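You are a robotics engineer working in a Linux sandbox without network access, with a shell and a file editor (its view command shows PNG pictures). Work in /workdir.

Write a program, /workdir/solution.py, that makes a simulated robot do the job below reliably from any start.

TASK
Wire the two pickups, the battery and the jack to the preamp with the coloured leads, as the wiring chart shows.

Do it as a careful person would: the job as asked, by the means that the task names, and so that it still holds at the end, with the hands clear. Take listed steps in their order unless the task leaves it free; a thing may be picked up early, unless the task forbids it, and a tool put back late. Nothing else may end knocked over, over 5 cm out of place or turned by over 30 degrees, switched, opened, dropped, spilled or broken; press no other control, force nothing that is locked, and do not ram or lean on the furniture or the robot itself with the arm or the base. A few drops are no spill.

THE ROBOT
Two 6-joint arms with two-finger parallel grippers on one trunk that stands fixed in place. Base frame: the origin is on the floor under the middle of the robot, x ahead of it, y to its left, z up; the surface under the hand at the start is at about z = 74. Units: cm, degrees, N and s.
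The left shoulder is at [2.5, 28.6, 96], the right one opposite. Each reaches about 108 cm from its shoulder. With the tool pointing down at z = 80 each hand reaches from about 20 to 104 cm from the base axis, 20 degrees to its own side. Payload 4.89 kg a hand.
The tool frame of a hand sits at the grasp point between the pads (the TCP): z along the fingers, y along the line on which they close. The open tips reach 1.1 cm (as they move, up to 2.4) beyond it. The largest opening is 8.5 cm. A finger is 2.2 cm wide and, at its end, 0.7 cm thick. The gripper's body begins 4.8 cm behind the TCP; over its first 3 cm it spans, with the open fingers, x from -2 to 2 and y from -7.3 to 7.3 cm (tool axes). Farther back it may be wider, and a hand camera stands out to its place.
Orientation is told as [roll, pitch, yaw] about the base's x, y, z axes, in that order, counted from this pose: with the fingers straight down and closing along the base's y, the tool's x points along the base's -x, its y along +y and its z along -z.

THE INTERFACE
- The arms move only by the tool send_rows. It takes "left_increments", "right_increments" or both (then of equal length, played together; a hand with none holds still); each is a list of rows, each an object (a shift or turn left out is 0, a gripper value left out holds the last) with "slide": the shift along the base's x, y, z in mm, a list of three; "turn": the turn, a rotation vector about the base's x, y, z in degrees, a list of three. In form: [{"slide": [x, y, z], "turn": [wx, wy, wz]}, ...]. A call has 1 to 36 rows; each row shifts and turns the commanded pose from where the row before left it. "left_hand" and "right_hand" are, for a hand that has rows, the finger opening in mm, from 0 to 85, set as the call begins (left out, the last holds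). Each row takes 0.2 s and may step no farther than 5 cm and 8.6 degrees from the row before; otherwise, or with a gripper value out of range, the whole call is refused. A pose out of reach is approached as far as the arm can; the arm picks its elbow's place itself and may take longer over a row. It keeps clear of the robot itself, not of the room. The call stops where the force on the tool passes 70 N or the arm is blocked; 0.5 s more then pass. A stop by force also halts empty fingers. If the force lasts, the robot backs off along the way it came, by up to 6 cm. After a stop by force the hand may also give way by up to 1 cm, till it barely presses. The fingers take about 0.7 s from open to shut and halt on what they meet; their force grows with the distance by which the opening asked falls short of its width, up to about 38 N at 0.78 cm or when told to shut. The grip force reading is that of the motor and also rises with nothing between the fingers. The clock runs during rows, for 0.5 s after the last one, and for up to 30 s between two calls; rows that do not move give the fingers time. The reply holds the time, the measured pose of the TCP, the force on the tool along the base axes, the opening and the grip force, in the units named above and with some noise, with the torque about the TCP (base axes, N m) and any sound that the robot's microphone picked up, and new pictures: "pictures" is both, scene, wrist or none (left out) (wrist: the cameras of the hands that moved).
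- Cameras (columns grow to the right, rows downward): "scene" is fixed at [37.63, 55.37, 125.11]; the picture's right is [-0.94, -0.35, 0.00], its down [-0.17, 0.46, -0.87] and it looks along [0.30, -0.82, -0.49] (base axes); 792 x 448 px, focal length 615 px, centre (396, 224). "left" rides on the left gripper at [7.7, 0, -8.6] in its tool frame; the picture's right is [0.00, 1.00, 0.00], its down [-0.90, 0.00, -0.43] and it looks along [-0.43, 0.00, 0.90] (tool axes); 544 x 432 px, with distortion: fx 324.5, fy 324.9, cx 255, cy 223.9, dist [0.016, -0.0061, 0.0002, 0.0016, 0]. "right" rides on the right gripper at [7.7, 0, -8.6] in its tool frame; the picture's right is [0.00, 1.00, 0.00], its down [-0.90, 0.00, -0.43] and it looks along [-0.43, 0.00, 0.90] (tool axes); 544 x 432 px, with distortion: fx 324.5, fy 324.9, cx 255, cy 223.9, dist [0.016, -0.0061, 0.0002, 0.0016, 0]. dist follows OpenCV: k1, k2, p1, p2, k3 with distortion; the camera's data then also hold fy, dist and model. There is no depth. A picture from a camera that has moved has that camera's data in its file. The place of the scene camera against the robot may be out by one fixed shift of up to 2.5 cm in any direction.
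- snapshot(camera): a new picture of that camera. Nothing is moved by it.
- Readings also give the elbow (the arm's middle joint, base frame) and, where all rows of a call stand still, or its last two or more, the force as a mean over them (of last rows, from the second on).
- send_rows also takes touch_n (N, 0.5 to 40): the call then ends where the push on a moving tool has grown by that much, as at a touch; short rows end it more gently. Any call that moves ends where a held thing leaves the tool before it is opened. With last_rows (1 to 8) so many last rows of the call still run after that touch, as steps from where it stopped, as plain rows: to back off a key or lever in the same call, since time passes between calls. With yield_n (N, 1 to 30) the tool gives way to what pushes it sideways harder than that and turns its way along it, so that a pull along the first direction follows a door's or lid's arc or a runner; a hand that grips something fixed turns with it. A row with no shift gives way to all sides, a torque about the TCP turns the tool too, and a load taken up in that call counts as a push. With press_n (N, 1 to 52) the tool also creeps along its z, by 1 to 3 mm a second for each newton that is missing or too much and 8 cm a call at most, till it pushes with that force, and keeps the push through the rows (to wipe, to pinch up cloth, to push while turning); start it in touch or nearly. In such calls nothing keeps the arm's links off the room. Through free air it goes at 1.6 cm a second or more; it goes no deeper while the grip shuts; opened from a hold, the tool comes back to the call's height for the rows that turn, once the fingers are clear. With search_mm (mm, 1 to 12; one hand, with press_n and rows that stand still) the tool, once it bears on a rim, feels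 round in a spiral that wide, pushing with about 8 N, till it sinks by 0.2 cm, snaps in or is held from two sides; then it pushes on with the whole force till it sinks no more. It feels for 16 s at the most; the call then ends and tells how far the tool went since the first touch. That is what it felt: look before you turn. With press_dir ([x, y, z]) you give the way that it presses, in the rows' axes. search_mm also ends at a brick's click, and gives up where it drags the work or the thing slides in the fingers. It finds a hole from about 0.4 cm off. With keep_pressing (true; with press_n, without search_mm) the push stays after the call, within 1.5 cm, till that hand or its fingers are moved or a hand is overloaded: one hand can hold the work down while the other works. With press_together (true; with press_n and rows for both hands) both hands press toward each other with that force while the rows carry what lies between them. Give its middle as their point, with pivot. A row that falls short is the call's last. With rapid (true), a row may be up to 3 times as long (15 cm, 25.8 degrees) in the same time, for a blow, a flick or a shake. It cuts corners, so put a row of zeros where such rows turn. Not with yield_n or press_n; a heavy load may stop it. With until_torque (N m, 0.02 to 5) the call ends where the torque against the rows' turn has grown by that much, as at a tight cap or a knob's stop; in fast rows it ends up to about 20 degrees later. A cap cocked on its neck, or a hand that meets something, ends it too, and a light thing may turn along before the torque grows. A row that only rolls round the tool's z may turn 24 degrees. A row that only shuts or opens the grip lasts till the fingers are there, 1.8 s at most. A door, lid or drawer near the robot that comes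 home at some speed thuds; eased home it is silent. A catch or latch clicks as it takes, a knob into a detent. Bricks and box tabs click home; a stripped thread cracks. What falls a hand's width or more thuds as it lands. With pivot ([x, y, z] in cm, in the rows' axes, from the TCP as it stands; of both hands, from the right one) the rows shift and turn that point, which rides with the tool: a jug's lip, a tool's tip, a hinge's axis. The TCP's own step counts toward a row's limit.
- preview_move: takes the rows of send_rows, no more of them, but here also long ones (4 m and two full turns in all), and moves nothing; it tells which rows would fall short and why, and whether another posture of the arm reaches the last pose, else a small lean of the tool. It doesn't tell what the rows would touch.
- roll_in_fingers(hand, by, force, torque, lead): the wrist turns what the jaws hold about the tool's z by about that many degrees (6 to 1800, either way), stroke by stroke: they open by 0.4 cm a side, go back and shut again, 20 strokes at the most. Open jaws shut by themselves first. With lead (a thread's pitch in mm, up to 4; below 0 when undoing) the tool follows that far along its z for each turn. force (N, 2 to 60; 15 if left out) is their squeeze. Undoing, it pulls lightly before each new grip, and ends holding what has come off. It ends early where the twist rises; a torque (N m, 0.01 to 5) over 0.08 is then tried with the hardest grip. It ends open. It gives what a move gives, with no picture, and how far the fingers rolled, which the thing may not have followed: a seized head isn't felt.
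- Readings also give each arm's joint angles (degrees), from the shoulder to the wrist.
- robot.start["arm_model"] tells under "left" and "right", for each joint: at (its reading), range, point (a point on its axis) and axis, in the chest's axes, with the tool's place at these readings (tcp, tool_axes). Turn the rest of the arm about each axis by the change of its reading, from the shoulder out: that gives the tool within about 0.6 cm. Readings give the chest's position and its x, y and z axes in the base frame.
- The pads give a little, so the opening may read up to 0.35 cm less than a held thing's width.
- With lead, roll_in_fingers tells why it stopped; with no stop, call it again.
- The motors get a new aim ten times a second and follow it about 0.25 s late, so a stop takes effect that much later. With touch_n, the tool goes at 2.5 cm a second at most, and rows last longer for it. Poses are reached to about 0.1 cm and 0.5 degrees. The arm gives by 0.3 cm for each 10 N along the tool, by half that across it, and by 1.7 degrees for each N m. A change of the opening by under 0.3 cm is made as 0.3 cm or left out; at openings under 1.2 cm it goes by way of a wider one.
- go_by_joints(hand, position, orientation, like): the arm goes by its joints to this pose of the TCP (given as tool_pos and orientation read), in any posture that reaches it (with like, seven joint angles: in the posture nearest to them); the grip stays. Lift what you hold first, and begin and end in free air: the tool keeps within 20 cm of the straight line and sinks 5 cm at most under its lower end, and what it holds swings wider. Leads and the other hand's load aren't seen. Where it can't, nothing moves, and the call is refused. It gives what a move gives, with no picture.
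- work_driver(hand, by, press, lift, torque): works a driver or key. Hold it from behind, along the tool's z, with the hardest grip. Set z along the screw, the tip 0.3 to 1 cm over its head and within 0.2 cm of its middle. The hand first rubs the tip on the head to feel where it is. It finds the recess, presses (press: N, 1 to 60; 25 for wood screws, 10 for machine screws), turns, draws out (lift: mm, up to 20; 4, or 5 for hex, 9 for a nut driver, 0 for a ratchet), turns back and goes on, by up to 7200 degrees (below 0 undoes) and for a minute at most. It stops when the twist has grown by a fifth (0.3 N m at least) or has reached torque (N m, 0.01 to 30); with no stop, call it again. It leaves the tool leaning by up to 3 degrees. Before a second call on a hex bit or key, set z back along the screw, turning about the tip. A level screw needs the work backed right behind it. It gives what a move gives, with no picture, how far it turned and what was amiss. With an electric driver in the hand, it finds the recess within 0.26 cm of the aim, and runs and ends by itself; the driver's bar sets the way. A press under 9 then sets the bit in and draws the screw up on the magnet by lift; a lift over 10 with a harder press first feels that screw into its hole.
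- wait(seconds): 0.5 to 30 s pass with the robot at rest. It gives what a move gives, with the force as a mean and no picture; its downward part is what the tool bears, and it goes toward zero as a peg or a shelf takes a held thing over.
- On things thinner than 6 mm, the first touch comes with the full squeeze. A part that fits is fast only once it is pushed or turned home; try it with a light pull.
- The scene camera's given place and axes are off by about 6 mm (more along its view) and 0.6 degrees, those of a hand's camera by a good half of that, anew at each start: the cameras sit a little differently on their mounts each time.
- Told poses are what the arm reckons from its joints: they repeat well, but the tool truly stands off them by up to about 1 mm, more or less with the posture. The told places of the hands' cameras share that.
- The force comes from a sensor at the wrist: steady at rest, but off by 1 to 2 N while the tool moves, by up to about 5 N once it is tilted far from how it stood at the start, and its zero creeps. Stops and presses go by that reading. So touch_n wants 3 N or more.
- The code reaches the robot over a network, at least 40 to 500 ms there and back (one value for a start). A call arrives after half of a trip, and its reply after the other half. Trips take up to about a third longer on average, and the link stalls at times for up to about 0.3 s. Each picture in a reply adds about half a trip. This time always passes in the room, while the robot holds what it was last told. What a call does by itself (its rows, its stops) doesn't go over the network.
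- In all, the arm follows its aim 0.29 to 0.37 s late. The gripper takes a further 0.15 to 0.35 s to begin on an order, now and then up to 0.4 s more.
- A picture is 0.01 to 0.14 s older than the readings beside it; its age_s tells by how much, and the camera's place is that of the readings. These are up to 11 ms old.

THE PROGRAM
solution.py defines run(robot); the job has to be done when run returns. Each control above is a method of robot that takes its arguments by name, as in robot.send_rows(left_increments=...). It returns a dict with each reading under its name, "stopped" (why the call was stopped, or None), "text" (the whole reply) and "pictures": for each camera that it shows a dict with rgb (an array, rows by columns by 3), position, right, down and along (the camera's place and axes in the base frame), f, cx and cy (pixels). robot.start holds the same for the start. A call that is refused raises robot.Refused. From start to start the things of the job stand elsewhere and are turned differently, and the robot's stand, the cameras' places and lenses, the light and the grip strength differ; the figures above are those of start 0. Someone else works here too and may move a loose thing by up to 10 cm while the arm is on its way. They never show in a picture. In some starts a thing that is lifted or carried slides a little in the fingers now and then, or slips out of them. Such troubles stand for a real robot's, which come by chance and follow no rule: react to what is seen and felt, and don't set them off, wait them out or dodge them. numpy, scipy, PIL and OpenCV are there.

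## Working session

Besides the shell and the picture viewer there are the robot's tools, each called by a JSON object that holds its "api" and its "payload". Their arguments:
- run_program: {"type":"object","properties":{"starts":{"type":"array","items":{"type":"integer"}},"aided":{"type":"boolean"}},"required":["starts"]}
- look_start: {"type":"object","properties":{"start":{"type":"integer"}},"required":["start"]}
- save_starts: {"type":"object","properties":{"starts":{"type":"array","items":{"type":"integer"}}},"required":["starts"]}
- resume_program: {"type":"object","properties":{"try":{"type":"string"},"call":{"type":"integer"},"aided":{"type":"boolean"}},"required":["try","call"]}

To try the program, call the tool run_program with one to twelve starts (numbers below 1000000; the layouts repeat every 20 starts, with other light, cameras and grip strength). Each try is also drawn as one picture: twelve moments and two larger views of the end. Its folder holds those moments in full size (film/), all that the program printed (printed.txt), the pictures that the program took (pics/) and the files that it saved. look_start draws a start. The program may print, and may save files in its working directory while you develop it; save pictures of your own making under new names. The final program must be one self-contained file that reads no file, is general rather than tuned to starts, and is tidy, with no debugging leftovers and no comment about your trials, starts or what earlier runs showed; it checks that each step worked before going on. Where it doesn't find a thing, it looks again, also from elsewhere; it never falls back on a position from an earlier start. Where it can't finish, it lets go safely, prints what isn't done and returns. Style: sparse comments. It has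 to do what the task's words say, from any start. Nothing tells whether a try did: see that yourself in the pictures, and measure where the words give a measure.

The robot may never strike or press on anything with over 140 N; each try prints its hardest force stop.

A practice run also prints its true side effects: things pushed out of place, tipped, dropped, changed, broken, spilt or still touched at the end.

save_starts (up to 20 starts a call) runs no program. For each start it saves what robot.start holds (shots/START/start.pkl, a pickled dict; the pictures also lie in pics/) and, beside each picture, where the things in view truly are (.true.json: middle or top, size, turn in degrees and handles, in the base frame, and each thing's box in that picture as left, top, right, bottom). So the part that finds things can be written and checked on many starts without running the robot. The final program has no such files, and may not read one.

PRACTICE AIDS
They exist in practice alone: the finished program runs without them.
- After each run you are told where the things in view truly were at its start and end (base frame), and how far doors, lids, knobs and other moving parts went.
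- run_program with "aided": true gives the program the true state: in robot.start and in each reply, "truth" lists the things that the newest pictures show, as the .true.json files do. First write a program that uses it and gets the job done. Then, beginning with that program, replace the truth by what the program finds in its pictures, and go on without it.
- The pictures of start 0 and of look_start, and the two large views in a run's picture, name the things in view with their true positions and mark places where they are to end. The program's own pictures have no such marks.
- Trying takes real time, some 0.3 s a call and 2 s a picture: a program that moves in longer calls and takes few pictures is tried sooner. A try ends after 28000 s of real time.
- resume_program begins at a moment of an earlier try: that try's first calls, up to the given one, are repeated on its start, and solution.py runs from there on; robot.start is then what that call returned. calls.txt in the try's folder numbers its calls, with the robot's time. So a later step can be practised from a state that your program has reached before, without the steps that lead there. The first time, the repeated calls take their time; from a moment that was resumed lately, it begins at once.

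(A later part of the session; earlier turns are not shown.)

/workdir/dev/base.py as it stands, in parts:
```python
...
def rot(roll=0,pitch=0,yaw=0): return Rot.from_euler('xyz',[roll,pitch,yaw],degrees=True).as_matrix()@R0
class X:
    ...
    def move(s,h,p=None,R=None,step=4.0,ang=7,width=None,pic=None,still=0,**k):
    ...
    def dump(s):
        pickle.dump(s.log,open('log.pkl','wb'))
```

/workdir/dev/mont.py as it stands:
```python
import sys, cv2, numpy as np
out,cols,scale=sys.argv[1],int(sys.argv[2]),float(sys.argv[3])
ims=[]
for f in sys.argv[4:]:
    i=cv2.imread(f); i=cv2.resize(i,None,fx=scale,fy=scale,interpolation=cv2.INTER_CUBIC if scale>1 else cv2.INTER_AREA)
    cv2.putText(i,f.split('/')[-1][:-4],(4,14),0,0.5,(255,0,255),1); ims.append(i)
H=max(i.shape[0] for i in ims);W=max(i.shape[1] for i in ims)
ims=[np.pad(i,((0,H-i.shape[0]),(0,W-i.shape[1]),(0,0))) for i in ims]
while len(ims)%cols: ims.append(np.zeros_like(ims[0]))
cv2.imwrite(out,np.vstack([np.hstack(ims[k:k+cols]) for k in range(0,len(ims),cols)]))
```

View /workdir/tmp/a.png

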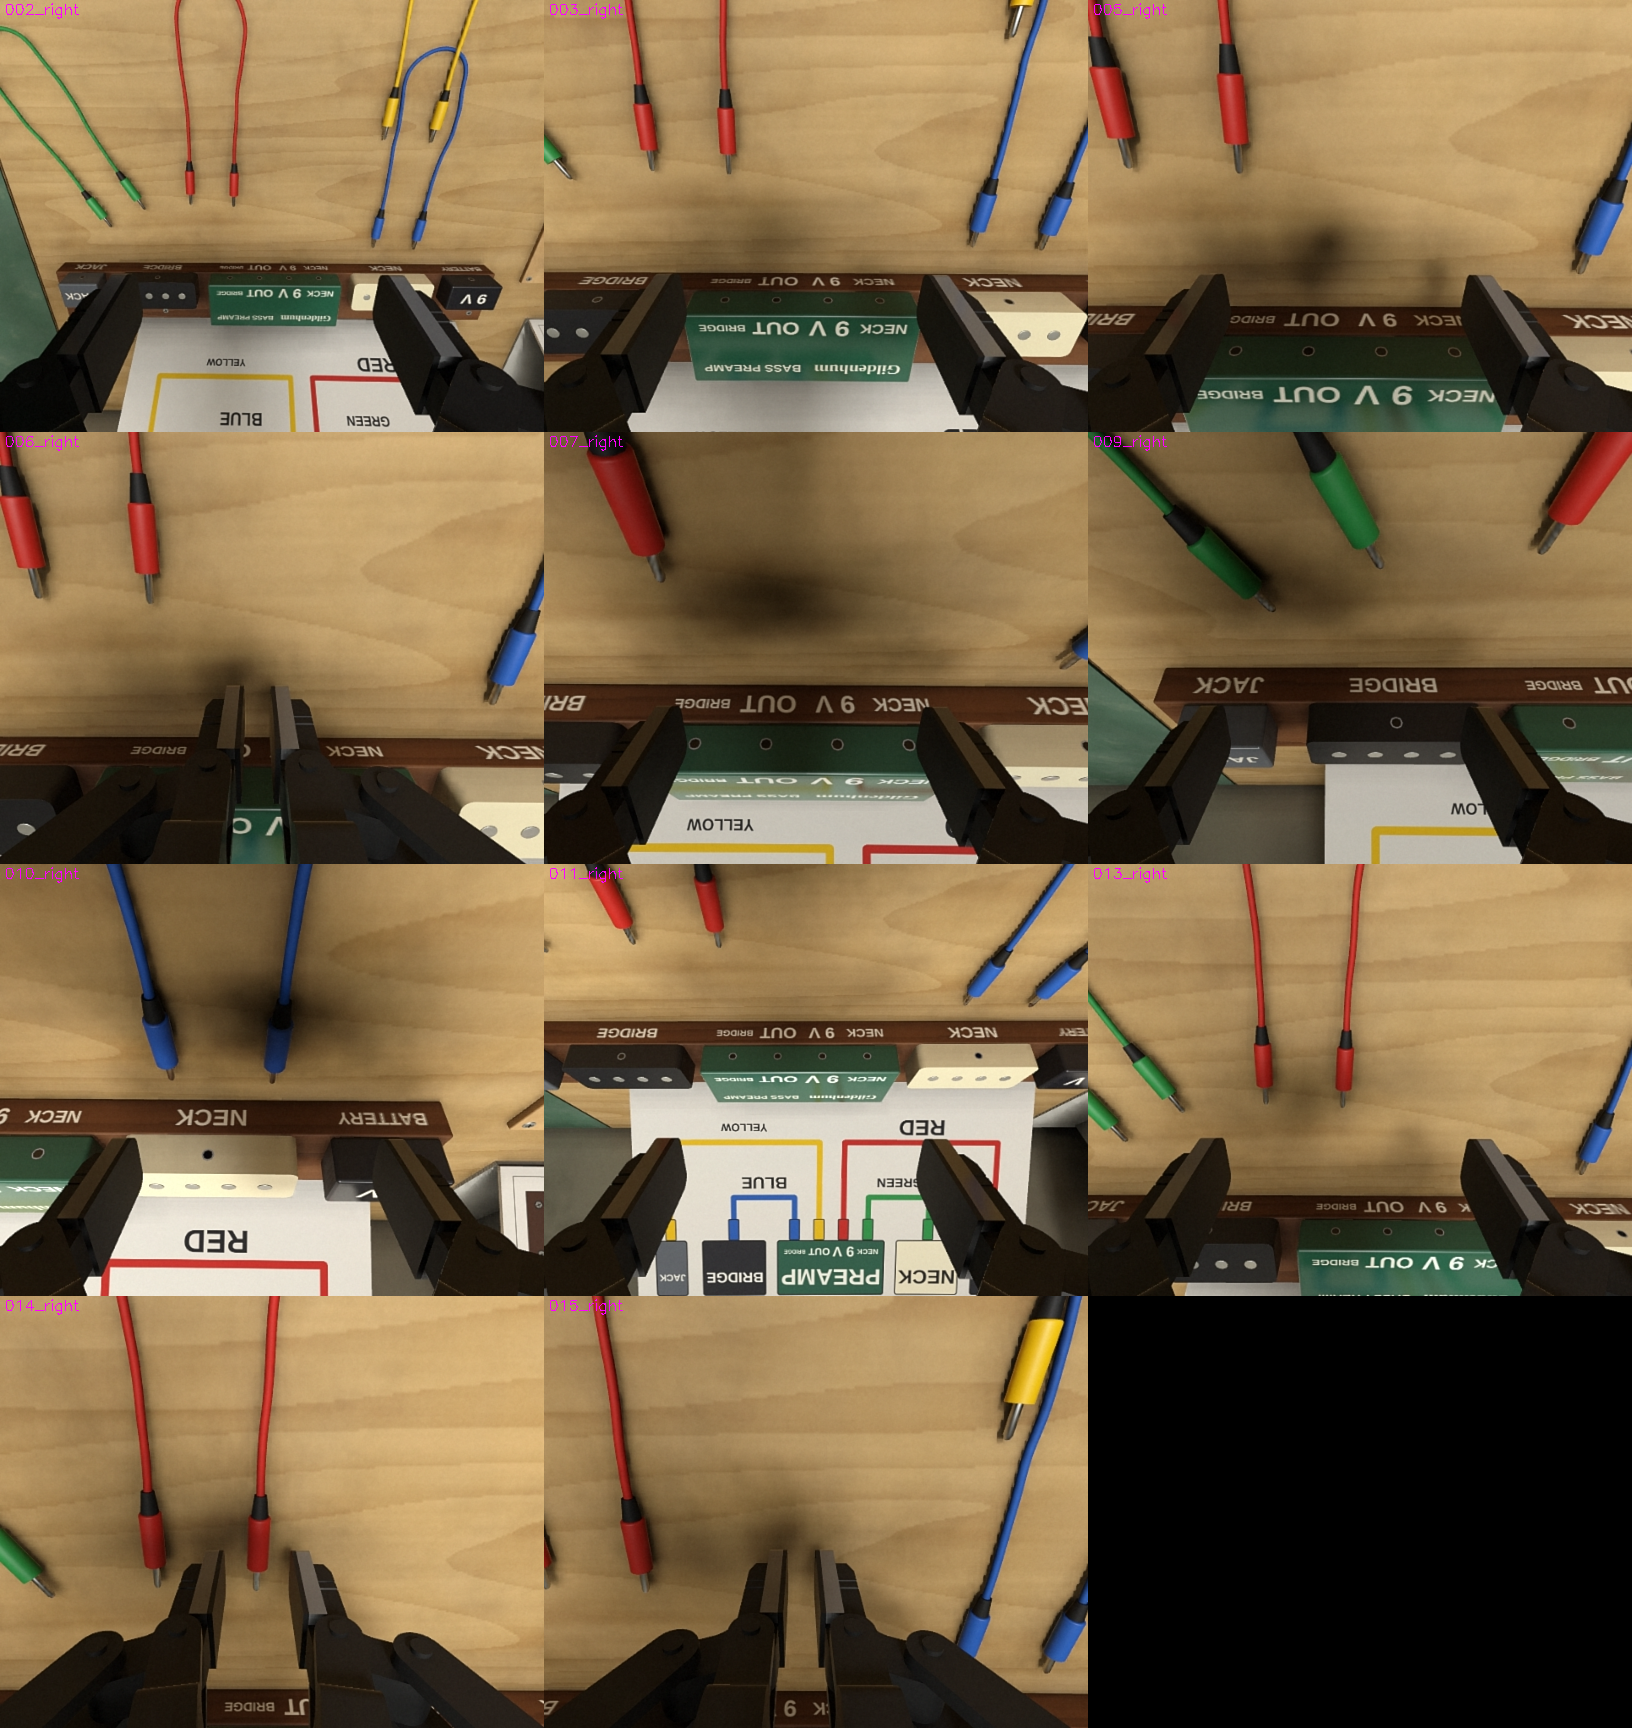

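```bash
cd /workdir; python3 - <<'EOF'
import cv2, numpy as np
def crop(n,x0,y0,x1,y1,s):
    i=cv2.imread(f'runs/002_start0/pics/{n:03d}_right.png')[y0:y1,x0:x1]
    return cv2.resize(i,None,fx=s,fy=s,interpolation=cv2.INTER_CUBIC)
a=crop(11,0,140,544,250,3); b=crop(7,120,240,392,380,6); c=crop(14,130,180,402,330,6)
cv2.imwrite('tmp/a.png',np.vstack([a,b[:600],c[:700]]))
EOF
```

```text
(no output)
```

View /workdir/tmp/a.png

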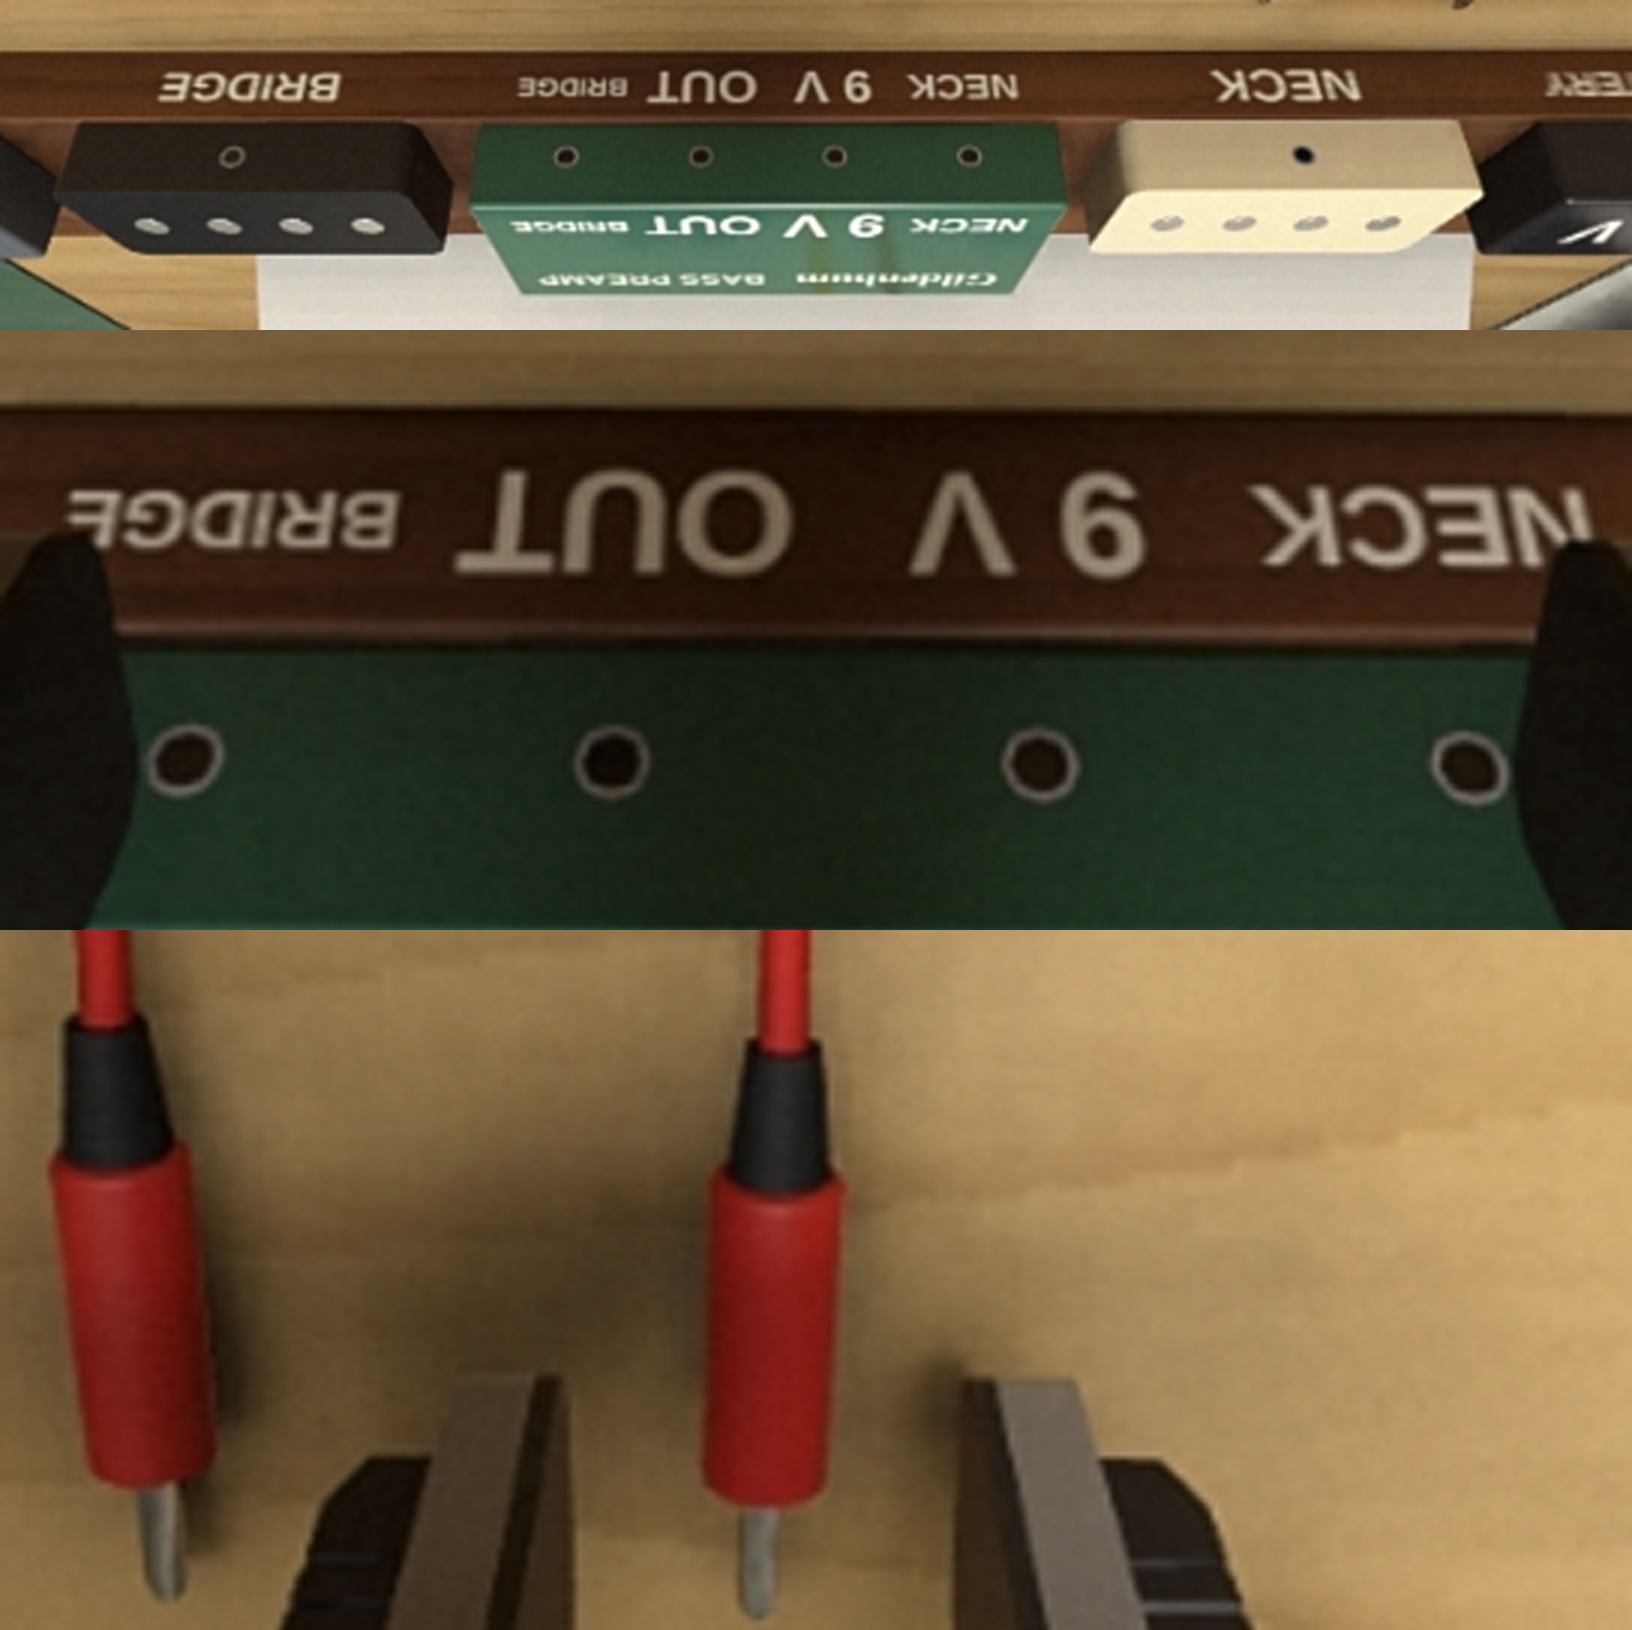

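```bash
cd /workdir; cat dev/base.py > solution.py; cat >> solution.py <<'EOF'
def run(robot):
    x=X(robot)
    x.move('left',[55,35,105])
    for h,ys in (('right',[-31,-22,-10,2,11]),('left',[11,2,-10,-20])):
        x.move(h,[62,-12 if h=='right' else 0,100],pic='wrist')
        for y in ys:
            x.move(h,[74,y,82],rot(pitch=-25),pic='wrist',still=2)
            x.move(h,[74,y,82],rot(pitch=-10,yaw=30),pic='wrist',still=2)
            x.move(h,[74,y,82],rot(pitch=-10,yaw=-30),pic='wrist',still=2)
            x.move(h,[78,y,88],rot(pitch=0),pic='wrist',still=2)
        x.move(h,[62,-10,90],rot(pitch=-30),pic='wrist',still=2)
        x.move(h,[55,-40 if h=='right' else 30,105],rot())
    x.dump()
EOF
```

```text
(no output)
```

{"api": "run_program", "payload": {"starts": [0]}}

```text
start 0: the program ran to its end; ended at 118 s after 43 calls; force stops 0; side effects: none; picture: runs/003_start0/film.png
truly, at the start (base frame, cm): green lead middle [58.4, -33.2, 74.2]; green plug middle [66.9, -25.9, 74.5], turned -62.0 degrees; green plug middle [69.2, -30.1, 74.5], turned -62.0 degrees; red lead middle [55.3, -16.5, 74.2]; red plug middle [66.3, -14.6, 74.5], turned -93.0 degrees; red plug middle [66.1, -19.4, 74.5], turned -93.0 degrees; yellow lead middle [48.1, 4.0, 74.2]; yellow plug middle [59.1, 5.9, 74.5], turned -93.0 degrees; yellow plug middle [58.8, 1.0, 74.5], turned -93.0 degrees; blue lead middle [60.7, 4.9, 74.2]; blue plug middle [71.7, 6.7, 74.5], turned -93.0 degrees; blue plug middle [71.5, 2.0, 74.5], turned -93.0 degrees; knurled ring nut middle [62.4, 23.5, 75.8], turned 90.0 degrees; knurled ring nut middle [66.8, 23.5, 75.8], turned 90.0 degrees; knurled ring nut middle [71.2, 23.5, 75.8], turned 90.0 degrees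; hex jack nut middle [75.6, 23.5, 75.8], turned 90.0 degrees
truly, at the end (base frame, cm): green lead middle [58.4, -33.2, 74.2]; green plug middle [66.9, -25.9, 74.5], turned -62.0 degrees; green plug middle [69.2, -30.1, 74.5], turned -62.0 degrees; red lead middle [55.3, -16.5, 74.2]; red plug middle [66.3, -14.6, 74.5], turned -93.0 degrees; red plug middle [66.1, -19.4, 74.5], turned -93.0 degrees; yellow lead middle [48.1, 4.0, 74.2]; yellow plug middle [59.1, 5.9, 74.5], turned -93.0 degrees; yellow plug middle [58.8, 1.0, 74.5], turned -93.0 degrees; blue lead middle [60.7, 4.9, 74.2]; blue plug middle [71.7, 6.7, 74.5], turned -93.0 degrees; blue plug middle [71.5, 2.0, 74.5], turned -93.0 degrees; hex jack nut middle [75.6, 23.5, 75.8], turned 90.0 degrees
e tool's z of: [160.0, -180.0]"]
33 t=91.4 left want [78.  2. 88.] at [77.89, 2.03, 87.99] [0.1, 0.0, 0.0] F [0.2, 0.3, 0.0] T [-0.05, 0.03, -0.01] w 8.52 0.0 None
    ["left joints allow a turn about the tool's z of: [190.0, -150.0]"]
34 t=93.7 left want [ 74. -10.  82.] at [74.07, -10.02, 82.07] [-0.1, -24.9, 0.1] F [1.1, 1.5, 0.2] T [-0.19, 0.17, -0.09] w 8.52 0.1 None
    ["left joints allow a turn about the tool's z of: [200.0, -140.0]"]
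35 t=96.2 left want [ 74. -10.  82.] at [73.99, -9.99, 82.0] [0.0, -10.1, 29.7] F [0.1, 0.7, 0.6] T [-0.11, 0.02, -0.01] w 8.52 0.1 None
    ["left joints allow a turn about the tool's z of: [230.0, -110.0]"]
36 t=99.5 left want [ 74. -10.  82.] at [74.03, -10.0, 81.98] [0.3, -10.1, -29.8] F [0.3, 0.4, 0.8] T [-0.04, 0.07, -0.02] w 8.52 0.1 None
    ["left joints allow a turn about the tool's z of: [170.0, -170.0]"]
37 t=102.0 left want [ 78. -10.  88.] at [77.93, -10.06, 87.96] [0.0, 0.0, 0.1] F [0.4, 0.2, 0.2] T [-0.04, 0.06, -0.01] w 8.52 0.1 None
    ["left joints allow a turn about the tool's z of: [200.0, -140.0]"]
38 t=104.3 left want [ 74. -20.  82.] at [74.06, -19.88, 82.0] [-0.3, -25.0, 0.1] F [0.9, 1.5, 0.5] T [-0.19, 0.16, -0.1] w 8.52 0.1 None
    ["left joints allow a turn about the tool's z of: [210.0, -140.0]"]
39 t=106.8 left want [ 74. -20.  82.] at [74.02, -20.08, 82.02] [0.3, -9.9, 29.8] F [-0.3, 1.3, 0.6] T [-0.19, -0.02, -0.03] w 8.52 0.1 None
    ["left joints allow a turn about the tool's z of: [240.0, -110.0]"]
40 t=110.1 left want [ 74. -20.  82.] at [74.04, -19.95, 82.04] [0.0, -9.9, -29.8] F [-0.5, 0.9, 0.4] T [-0.14, -0.06, -0.03] w 8.52 0.0 None
    ["left joints allow a turn about the tool's z of: [180.0, -170.0]"]
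41 t=111.8 left want [ 78. -20.  88.] at [76.16, -19.88, 85.37] [-1.1, -4.7, -13.3] F [-0.4, 0.3, 0.4] T [-0.03, -0.05, -0.02] w 8.52 0.1 None
    ['left hand out of reach, approached as far as the arm can: row 3 (row 3: joint 3 at its end (1 is at the shoulder); short by 0.4 cm and 1.0 degrees)', "left joints allow a turn about the tool's z of: [190.0, -150.0]"]
42 t=114.5 left want [ 62. -10.  90.] at [61.98, -9.99, 89.99] [0.1, -29.8, 0.3] F [0.8, 0.7, 0.0] T [-0.07, 0.09, -0.05] w 8.52 0.1 None
    ["left joints allow a turn about the tool's z of: [210.0, -140.0]"]
43 t=117.8 left want [ 55.  30. 105.] at [55.08, 30.02, 104.99] [-0.2, -0.2, -0.2] F [0.1, -0.2, 0.3] T [0.04, 0.0, -0.01] w 8.52 0.0 None
    ["left joints allow a turn about the tool's z of: [170.0, -170.0]"]
```

```bash
cd /workdir; python3 dev/mont.py tmp/a.png 4 0.85 $(ls runs/003_start0/pics/*right.png | sed -n '3,6p;11,14p;19,23p'); grep -c . runs/003_start0/printed.txt; grep reach runs/003_start0/printed.txt | cut -c1-200
```

```text
86
    ['left hand out of reach, approached as far as the arm can: row 3 (row 3: joint 3 at its end (1 is at the shoulder); short by 0.4 cm and 1.0 degrees)', "left joints allow a turn about the tool's z
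```

View /workdir/tmp/a.png

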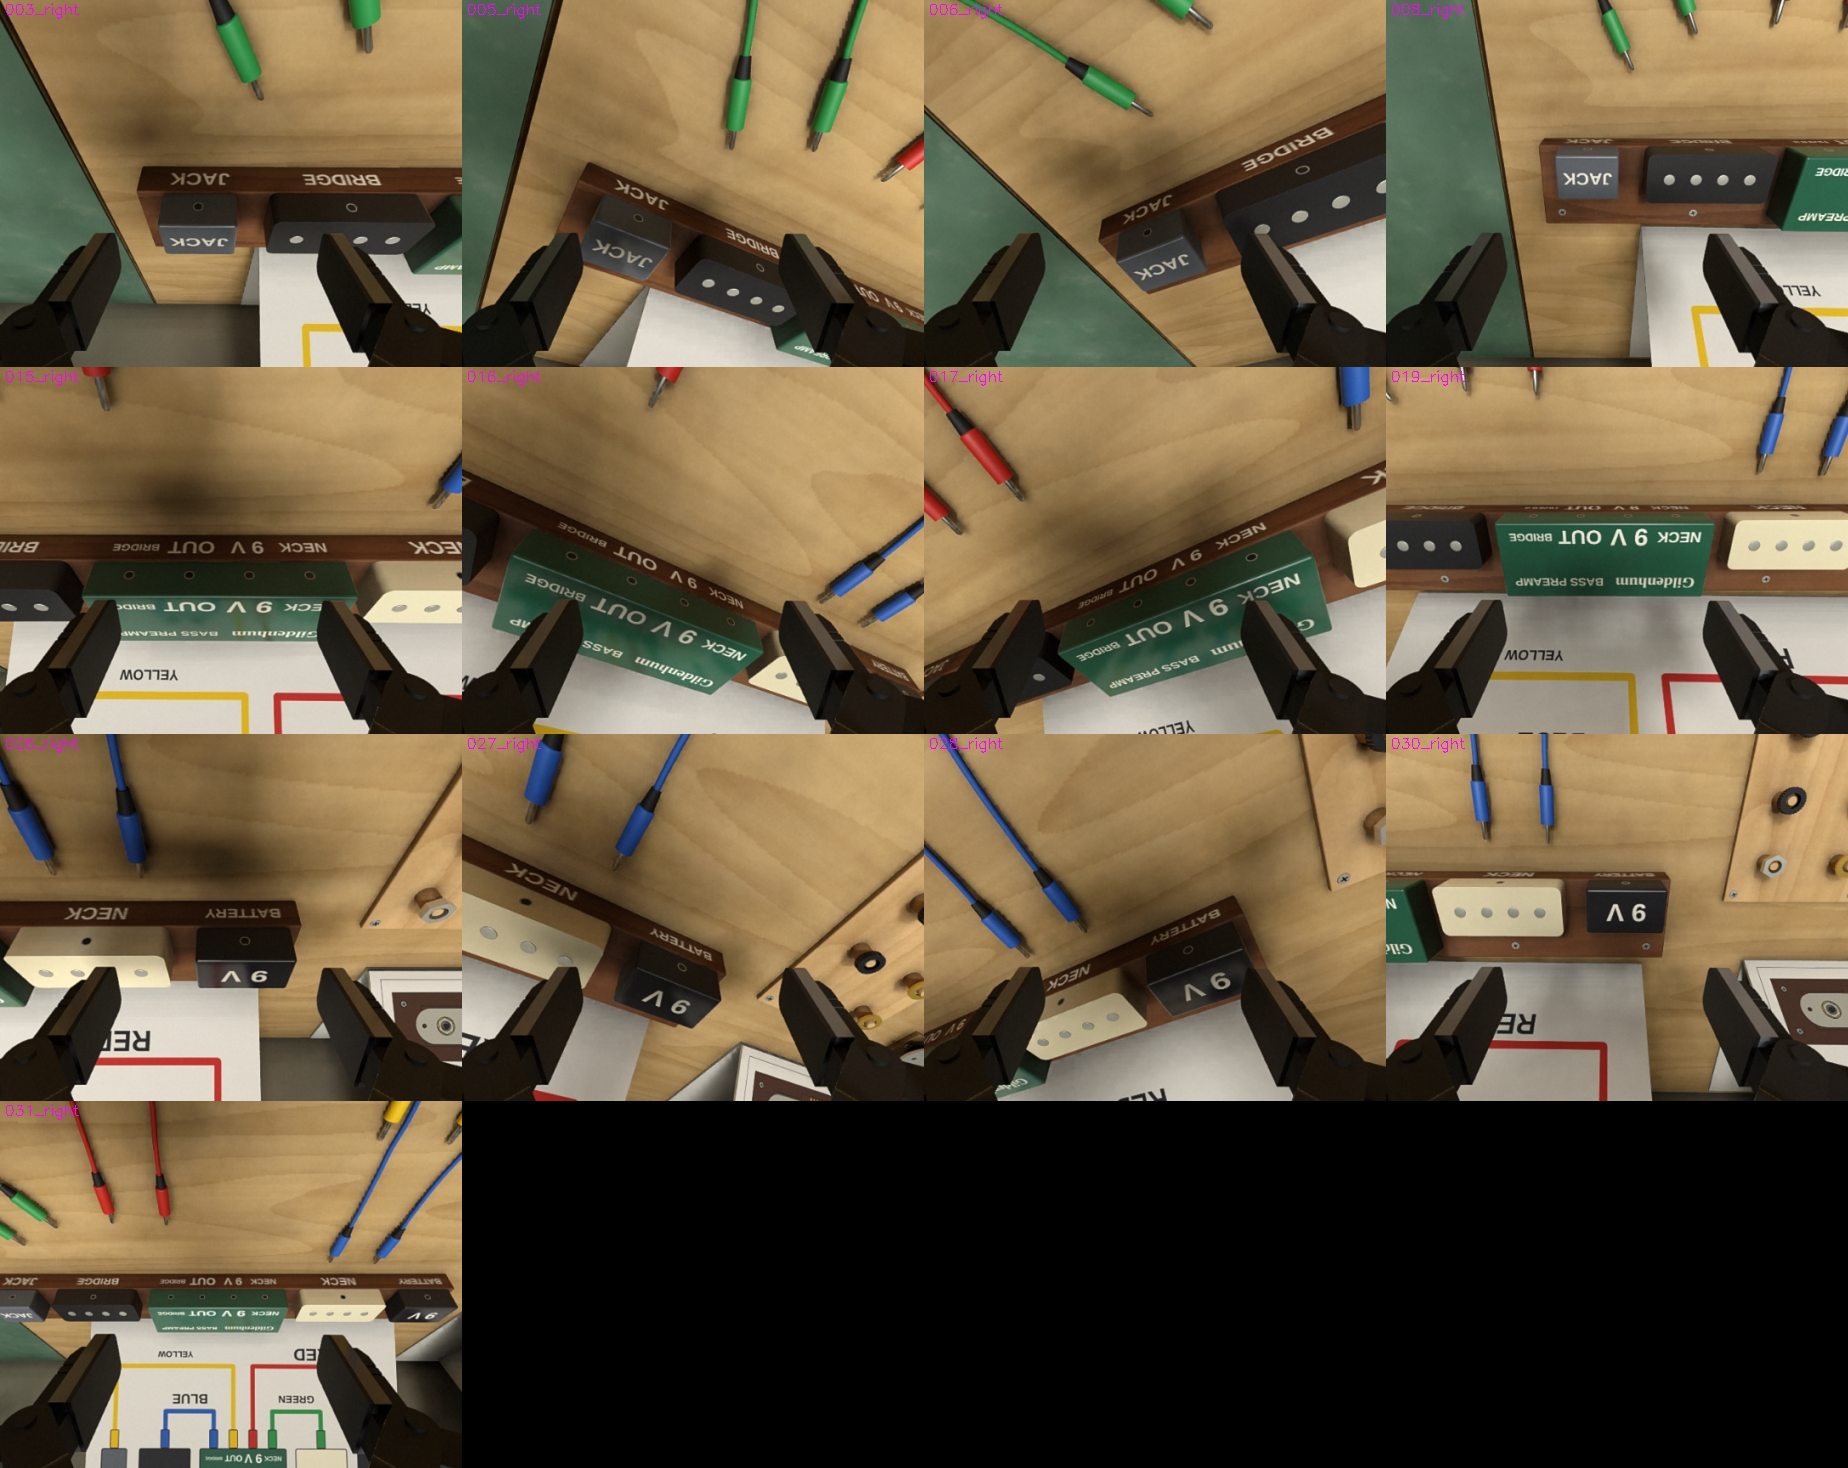

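```bash
cd /workdir; cat > dev/geo.py <<'EOF'
import numpy as np, cv2, pickle, json, glob
from scipy.spatial.transform import Rotation as Rot
from scipy.optimize import least_squares
def load(f):
    p={k:(np.array(v) if isinstance(v,list) else v) for k,v in json.load(open(f[:-4]+'.json')).items()}
    p['rgb']=cv2.imread(f)[:,:,::-1].copy(); p['name']=f; return p
def cam(p,c=np.zeros(6)):
    A=np.array([p['right'],p['down'],p['along']]).T
    u,_,vt=np.linalg.svd(A);A=u@vt
    return p['position']+A@c[:3], A@Rot.from_rotvec(c[3:6],degrees=True).as_matrix()
def proj(p,P,c=np.zeros(6)):
    o,A=cam(p,c); q=(np.asarray(P)-o)@A
    x,y=q[...,0]/q[...,2],q[...,1]/q[...,2]; k1,k2,p1,p2,k3=p['dist']; r=x*x+y*y; g=1+r*(k1+r*(k2+r*k3))
    s=1+(c[6] if len(c)>6 else 0)
    return np.stack([p['f']*s*(x*g+2*p1*x*y+p2*(r+2*x*x))+p['cx'],p['fy']*s*(y*g+p1*(r+2*y*y)+2*p2*x*y)+p['cy']],-1)
def ray(p,uv,c=np.zeros(6)):
    o,A=cam(p,c);K=np.array([[p['f'],0,p['cx']],[0,p['fy'],p['cy']],[0,0,1]])
    x,y=cv2.undistortPoints(np.array([[uv]],float),K,p['dist'])[0,0]
    d=A@[x,y,1]; return o,d/np.linalg.norm(d)
def tri(obs):
    M=np.zeros((3,3));b=np.zeros(3)
    for o,d in obs:
        N=np.eye(3)-np.outer(d,d);M+=N;b+=N@o
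    return np.linalg.solve(M,b)
EOF
cat > dev/ba0.py <<'EOF'
import sys; sys.path.insert(0,'dev')
from geo import *
P=lambda r,n,h='right':load(f'runs/{r}_start0/pics/{n:03d}_{h}.png')
a=P('002',7);b=P('002',11)
for u1,u2 in (((151,312),(188.7,192)),((222,312),(233.5,192)),((293.5,312.5),(278.3,192)),((365,313),(323,192))):
    print(tri([ray(a,u1),ray(b,u2)]))
def onx(p,uv,x):
    o,d=ray(p,uv);return o+d*(x-o[0])/d[0]
a=P('003',3);print(onx(a,(198/.85,206/.85),77.3),onx(a,(351.5/.85,207.5/.85),77.3))
a=P('003',26);print(onx(a,(86/.85,(941-734)/.85),77.3),onx(a,(244.5/.85,(941-734)/.85),77.3))
EOF
python3 dev/ba0.py
```

```text
[ 75.71094335 -14.81030431  77.35997736]
[ 75.65585522 -11.49704304  77.38824492]
[75.69115576 -8.17981334 77.38525735]
[75.82647423 -4.8289516  77.33400159]
[ 77.3        -32.15155567  76.36479634] [ 77.3        -22.65780866  76.42786011]
[77.3         2.96803915 76.35200729] [77.3        12.81411379 76.41890885]
```

```bash
cd /workdir; cat > dev/ba1.py <<'EOF'
import sys; sys.path.insert(0,'dev')
from geo import *
pics=[(load(f),0 if 'right' in f else 1) for f in sorted(glob.glob('runs/003_start0/pics/*t.png'))+sorted(glob.glob('runs/002_start0/pics/*right.png')) if '000_' not in f]
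RES=0.02
def templ(kind,blur):
    g=np.arange(-20,21)*RES;r=np.hypot(*np.meshgrid(g,g))
    t=np.where(r<0.185,{'cream':-1,'black':0,'green':-.3,'grey':-.5}[kind],np.where(r<0.245,{'cream':-.2,'black':1,'green':1,'grey':.6}[kind],0.)).astype(np.float32)
    return cv2.GaussianBlur(t,(0,0),blur/RES)
kinds=['grey','black']+['green']*4+['cream','black']
def find(p,S,kind,c,win):
    n=int(win/RES)+20;g=np.arange(-n,n+1)*RES
    Y,Z=np.meshgrid(g,g);W=S+np.stack([0*Y,Y,Z],-1)
    o,A=cam(p,c)
    if (S-o)@A[:,2]<5: return
    uv=proj(p,W,c).astype(np.float32)
    u0=proj(p,S,c)
    if not(10<u0[0]<534 and 10<u0[1]<420): return
    if u0[1]>262 and not 165<u0[0]<350: return
    d=(S-o)/np.linalg.norm(S-o)
    if d[0]<0.45: return
    im=cv2.remap(p['rgb'][...,0].astype(np.float32),uv[...,0],uv[...,1],cv2.INTER_CUBIC)
    m=cv2.matchTemplate(im,templ(kind,0.7*np.linalg.norm(S-o)/p['f']),cv2.TM_CCOEFF_NORMED)
    _,s,_,(i,j)=cv2.minMaxLoc(m)
    if not(0<i<m.shape[1]-1 and 0<j<m.shape[0]-1): return
    di=(m[j,i-1]-m[j,i+1])/2/(m[j,i-1]-2*s+m[j,i+1]);dj=(m[j-1,i]-m[j+1,i])/2/(m[j-1,i]-2*s+m[j+1,i])
    Q=S+[0,g[i+20]+di*RES,g[j+20]+dj*RES]
    return proj(p,Q,c),s
S=np.array([[76,y,77.25] for y in (-31.9,-22.5,-14.8,-11.5,-8.2,-4.85,2.8,12.3)],float)
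C=np.zeros((2,7))
for it,win in enumerate((.8,.5,.3,.2)):
    obs=[]
    for p,h in pics:
        for k in range(8):
            r=find(p,S[k],kinds[k],C[h],win)
            if r and r[1]>0.6: obs.append((p,h,k,r[0],r[1]))
    def res(x):
        S=x[:24].reshape(8,3);C=x[24:].reshape(2,7)
        return np.concatenate([np.concatenate([proj(p,S[k],C[h])-uv for p,h,k,uv,_ in obs])/0.3,(C/[.3,.3,.3,.3,.3,.3,.003]).ravel()])
    r=least_squares(res,np.r_[S.ravel(),C.ravel()],loss='soft_l1');S=r.x[:24].reshape(8,3);C=r.x[24:].reshape(2,7)
    e=r.fun[:2*len(obs)].reshape(-1,2)*.3
    print(len(obs),np.median(abs(e)),np.sqrt((e**2).mean()))
print(S.round(3));print(C.round(4));print(np.diff(S[:,1]).round(3))
print(np.sqrt(np.diag(np.linalg.inv(r.jac.T@r.jac))).round(3))
last=None
for (p,h,k,uv,s),ee in zip(obs,e):
    if p['name']!=last: print('\n',p['name'][5:8],p['name'][-13:-4],end=' ');last=p['name']
    print(f'{k}:{s:.2f}({ee[0]:.1f},{ee[1]:.1f})',end=' ')
pickle.dump((S,C),open('tmp/ba0.pkl','wb'))
EOF
python3 dev/ba1.py
```

```text
82 0.10346175153894421 1.0015850872696404
113 0.17470242987934625 0.310436505759616
113 0.16803271742575987 0.30469403559124547
113 0.1710816593202935 0.30499919818065635
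[[ 76.539 -32.188  77.258]
 [ 76.531 -23.48   77.275]
 [ 76.522 -15.079  77.276]
 [ 76.533 -11.677  77.268]
 [ 76.525  -8.276  77.274]
 [ 76.521  -4.874  77.279]
 [ 76.524   3.528  77.259]
 [ 76.494  12.51   77.297]]
[[-0.069   0.1637  0.3227 -0.3975 -0.2    -0.1272 -0.0011]
 [ 0.0853 -0.1512  0.1769  0.2868 -0.0601  0.1344  0.0006]]
[8.708 8.401 3.401 3.401 3.402 8.402 8.982]
[0.018 0.015 0.025 0.03  0.02  0.034 0.013 0.011 0.021 0.013 0.012 0.02
 0.011 0.012 0.021 0.013 0.012 0.021 0.016 0.012 0.021 0.016 0.014 0.023
 0.013 0.016 0.03  0.027 0.025 0.026 0.001 0.015 0.019 0.031 0.046 0.032
 0.03  0.002]

 003 002_right 2:0.79(-0.1,0.0) 3:0.68(-0.3,0.1) 4:0.79(-0.1,0.1) 5:0.81(-0.2,-0.0) 
 003 003_right 0:0.72(0.1,0.1) 
 003 005_right 0:0.71(-0.1,-0.3) 
 003 006_right 0:0.78(0.3,-0.0) 
 003 009_right 0:0.68(-0.1,0.1) 2:0.63(0.0,0.2) 3:0.65(0.1,-0.0) 
 003 010_right 1:0.61(0.5,-0.4) 2:0.76(0.9,-0.3) 
 003 012_right 1:0.64(-0.2,0.4) 2:0.64(-0.3,0.1) 3:0.62(-0.3,0.3) 
 003 015_right 2:0.66(-0.1,0.0) 3:0.67(-0.1,-0.0) 4:0.67(-0.1,-0.1) 5:0.68(-0.0,-0.1) 
 003 016_right 2:0.66(0.3,-0.5) 3:0.66(0.2,-0.5) 4:0.71(0.5,-0.4) 5:0.73(0.6,-0.3) 
 003 017_right 2:0.74(-0.2,0.3) 3:0.70(-0.3,0.3) 4:0.65(-0.2,0.1) 5:0.65(-0.4,0.2) 
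 003 020_right 4:0.65(-0.1,0.3) 5:0.64(0.2,0.3) 6:0.92(0.0,-0.1) 7:0.64(0.1,0.0) 
 003 021_right 5:0.65(-0.0,-0.4) 6:0.93(0.2,-0.4) 
 003 023_right 5:0.75(-0.3,0.7) 6:0.93(-0.2,0.3) 
 003 026_right 6:0.92(-0.3,0.3) 
 003 027_right 6:0.92(-0.1,-0.2) 7:0.60(0.1,-0.1) 
 003 031_right 0:0.91(0.1,0.2) 1:0.78(-0.1,0.3) 2:0.89(-0.2,0.2) 3:0.89(-0.2,0.1) 4:0.88(-0.2,0.1) 5:0.87(-0.1,0.1) 6:0.98(-0.1,-0.1) 7:0.73(0.1,0.1) 
 003 /034_left 4:0.68(-0.1,0.5) 6:0.95(0.0,0.6) 
 003 /036_left 6:0.95(0.3,0.0) 7:0.62(0.1,0.3) 
 003 /037_left 6:0.94(0.3,0.7) 7:0.68(-0.5,0.3) 
 003 /039_left 7:0.67(0.0,-0.6) 
 003 /042_left 4:0.78(0.1,-0.3) 5:0.75(0.2,-0.2) 6:0.94(0.1,-0.1) 7:0.70(-0.2,0.2) 
 003 /043_left 5:0.73(-0.4,0.3) 6:0.95(-0.7,0.1) 
 003 /044_left 5:0.74(0.1,-0.4) 6:0.95(0.3,-0.7) 7:0.67(-0.1,-0.6) 
 003 /047_left 2:0.73(-0.2,-0.1) 3:0.74(-0.2,-0.0) 4:0.73(-0.2,0.1) 5:0.74(-0.4,0.2) 
 003 /048_left 2:0.72(0.0,0.6) 3:0.71(-0.4,0.6) 4:0.72(-0.3,0.8) 5:0.72(-0.5,0.6) 
 003 /050_left 2:0.71(0.2,-0.3) 3:0.73(0.4,-0.4) 4:0.73(0.4,-0.2) 5:0.68(0.6,-0.4) 
 003 /053_left 1:0.72(0.5,-0.5) 2:0.71(0.2,-0.3) 3:0.77(0.1,-0.2) 4:0.72(-0.0,-0.1) 
 003 /054_left 1:0.64(-0.5,0.7) 2:0.67(-0.9,0.6) 
 003 /055_left 1:0.74(-0.1,0.1) 2:0.71(0.1,0.0) 3:0.73(0.3,0.0) 
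 003 /057_left 2:0.68(0.1,0.8) 
 003 /058_left 0:0.84(-0.1,-0.2) 1:0.83(-0.0,-0.3) 2:0.78(0.1,-0.2) 3:0.82(0.2,-0.1) 4:0.83(0.1,-0.1) 5:0.79(0.2,-0.0) 6:0.98(-0.0,0.0) 7:0.89(-0.2,0.0) 
 002 002_right 2:0.80(0.0,-0.2) 3:0.78(-0.1,-0.1) 4:0.72(0.0,-0.1) 5:0.77(-0.1,-0.1) 
 002 003_right 2:0.78(0.0,-0.3) 3:0.71(0.1,-0.2) 4:0.74(0.0,-0.2) 5:0.73(0.2,-0.2) 
 002 005_right 3:0.61(-0.1,0.1) 4:0.66(0.1,0.1) 
 002 007_right 3:0.63(0.3,0.1) 4:0.63(-0.1,0.1) 
 002 010_right 6:0.94(-0.9,0.1) 
 002 011_right 1:0.79(0.7,-0.0) 2:0.76(0.6,-0.0) 3:0.82(0.6,-0.1) 4:0.80(0.5,-0.0) 5:0.78(0.5,-0.0) 6:0.97(0.5,-0.2) 
 002 013_right 2:0.74(-0.1,-0.0) 3:0.79(0.0,-0.0) 
```

```bash
cd /workdir; cat > dev/r1.py <<'EOF'
import sys; sys.path.insert(0,'dev')
from geo import *
S,C=pickle.load(open('tmp/ba0.pkl','rb'))
def rect(p,c,O,U,V,nu,nv,res,tick=1.0):
    u,v=np.meshgrid(np.arange(nu)*res,np.arange(nv)*res)
    W=np.array(O)+u[...,None]*np.array(U)+v[...,None]*np.array(V)
    uv=proj(p,W,c).astype(np.float32)
    im=cv2.remap(p['rgb'],uv[...,0],uv[...,1],cv2.INTER_CUBIC)
    for k in np.arange(0,nu*res,tick):
        x=int(round(k/res));cv2.line(im,(x,0),(x,8),(255,0,255),1);cv2.putText(im,f'{k:g}',(x+2,18),0,0.35,(255,255,255),1)
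    for k in np.arange(0,nv*res,tick):
        x=int(round(k/res));cv2.line(im,(0,x),(8,x),(255,0,255),1);cv2.putText(im,f'{k:g}',(10,x+4),0,0.35,(255,255,255),1)
    return im
a=load('runs/002_start0/pics/014_right.png');b=load('runs/002_start0/pics/002_right.png')
c=load('runs/003_start0/pics/031_right.png');d=load('runs/003_start0/pics/019_right.png')
i1=rect(a,C[0],[62.3,-13.6,74.5],[1,0,0],[0,-1,0],1600,400,0.005,.5)
i2=rect(c,C[0],[76.52,-9.975+27,80],[0,-1,0],[0,0,-1],1600,220,0.034)
i3=rect(b,C[0],[85,-9.975+27,78.4],[0,-1,0],[-1,0,0],1600,350,0.034)
i4=rect(d,C[0],[85,-9.975+27,78.7],[0,-1,0],[-1,0,0],1600,350,0.034)
cv2.imwrite('tmp/a.png',np.vstack([i1,i2,i3,i4])[...,::-1])
EOF
python3 dev/r1.py
```

```text
(no output)
```

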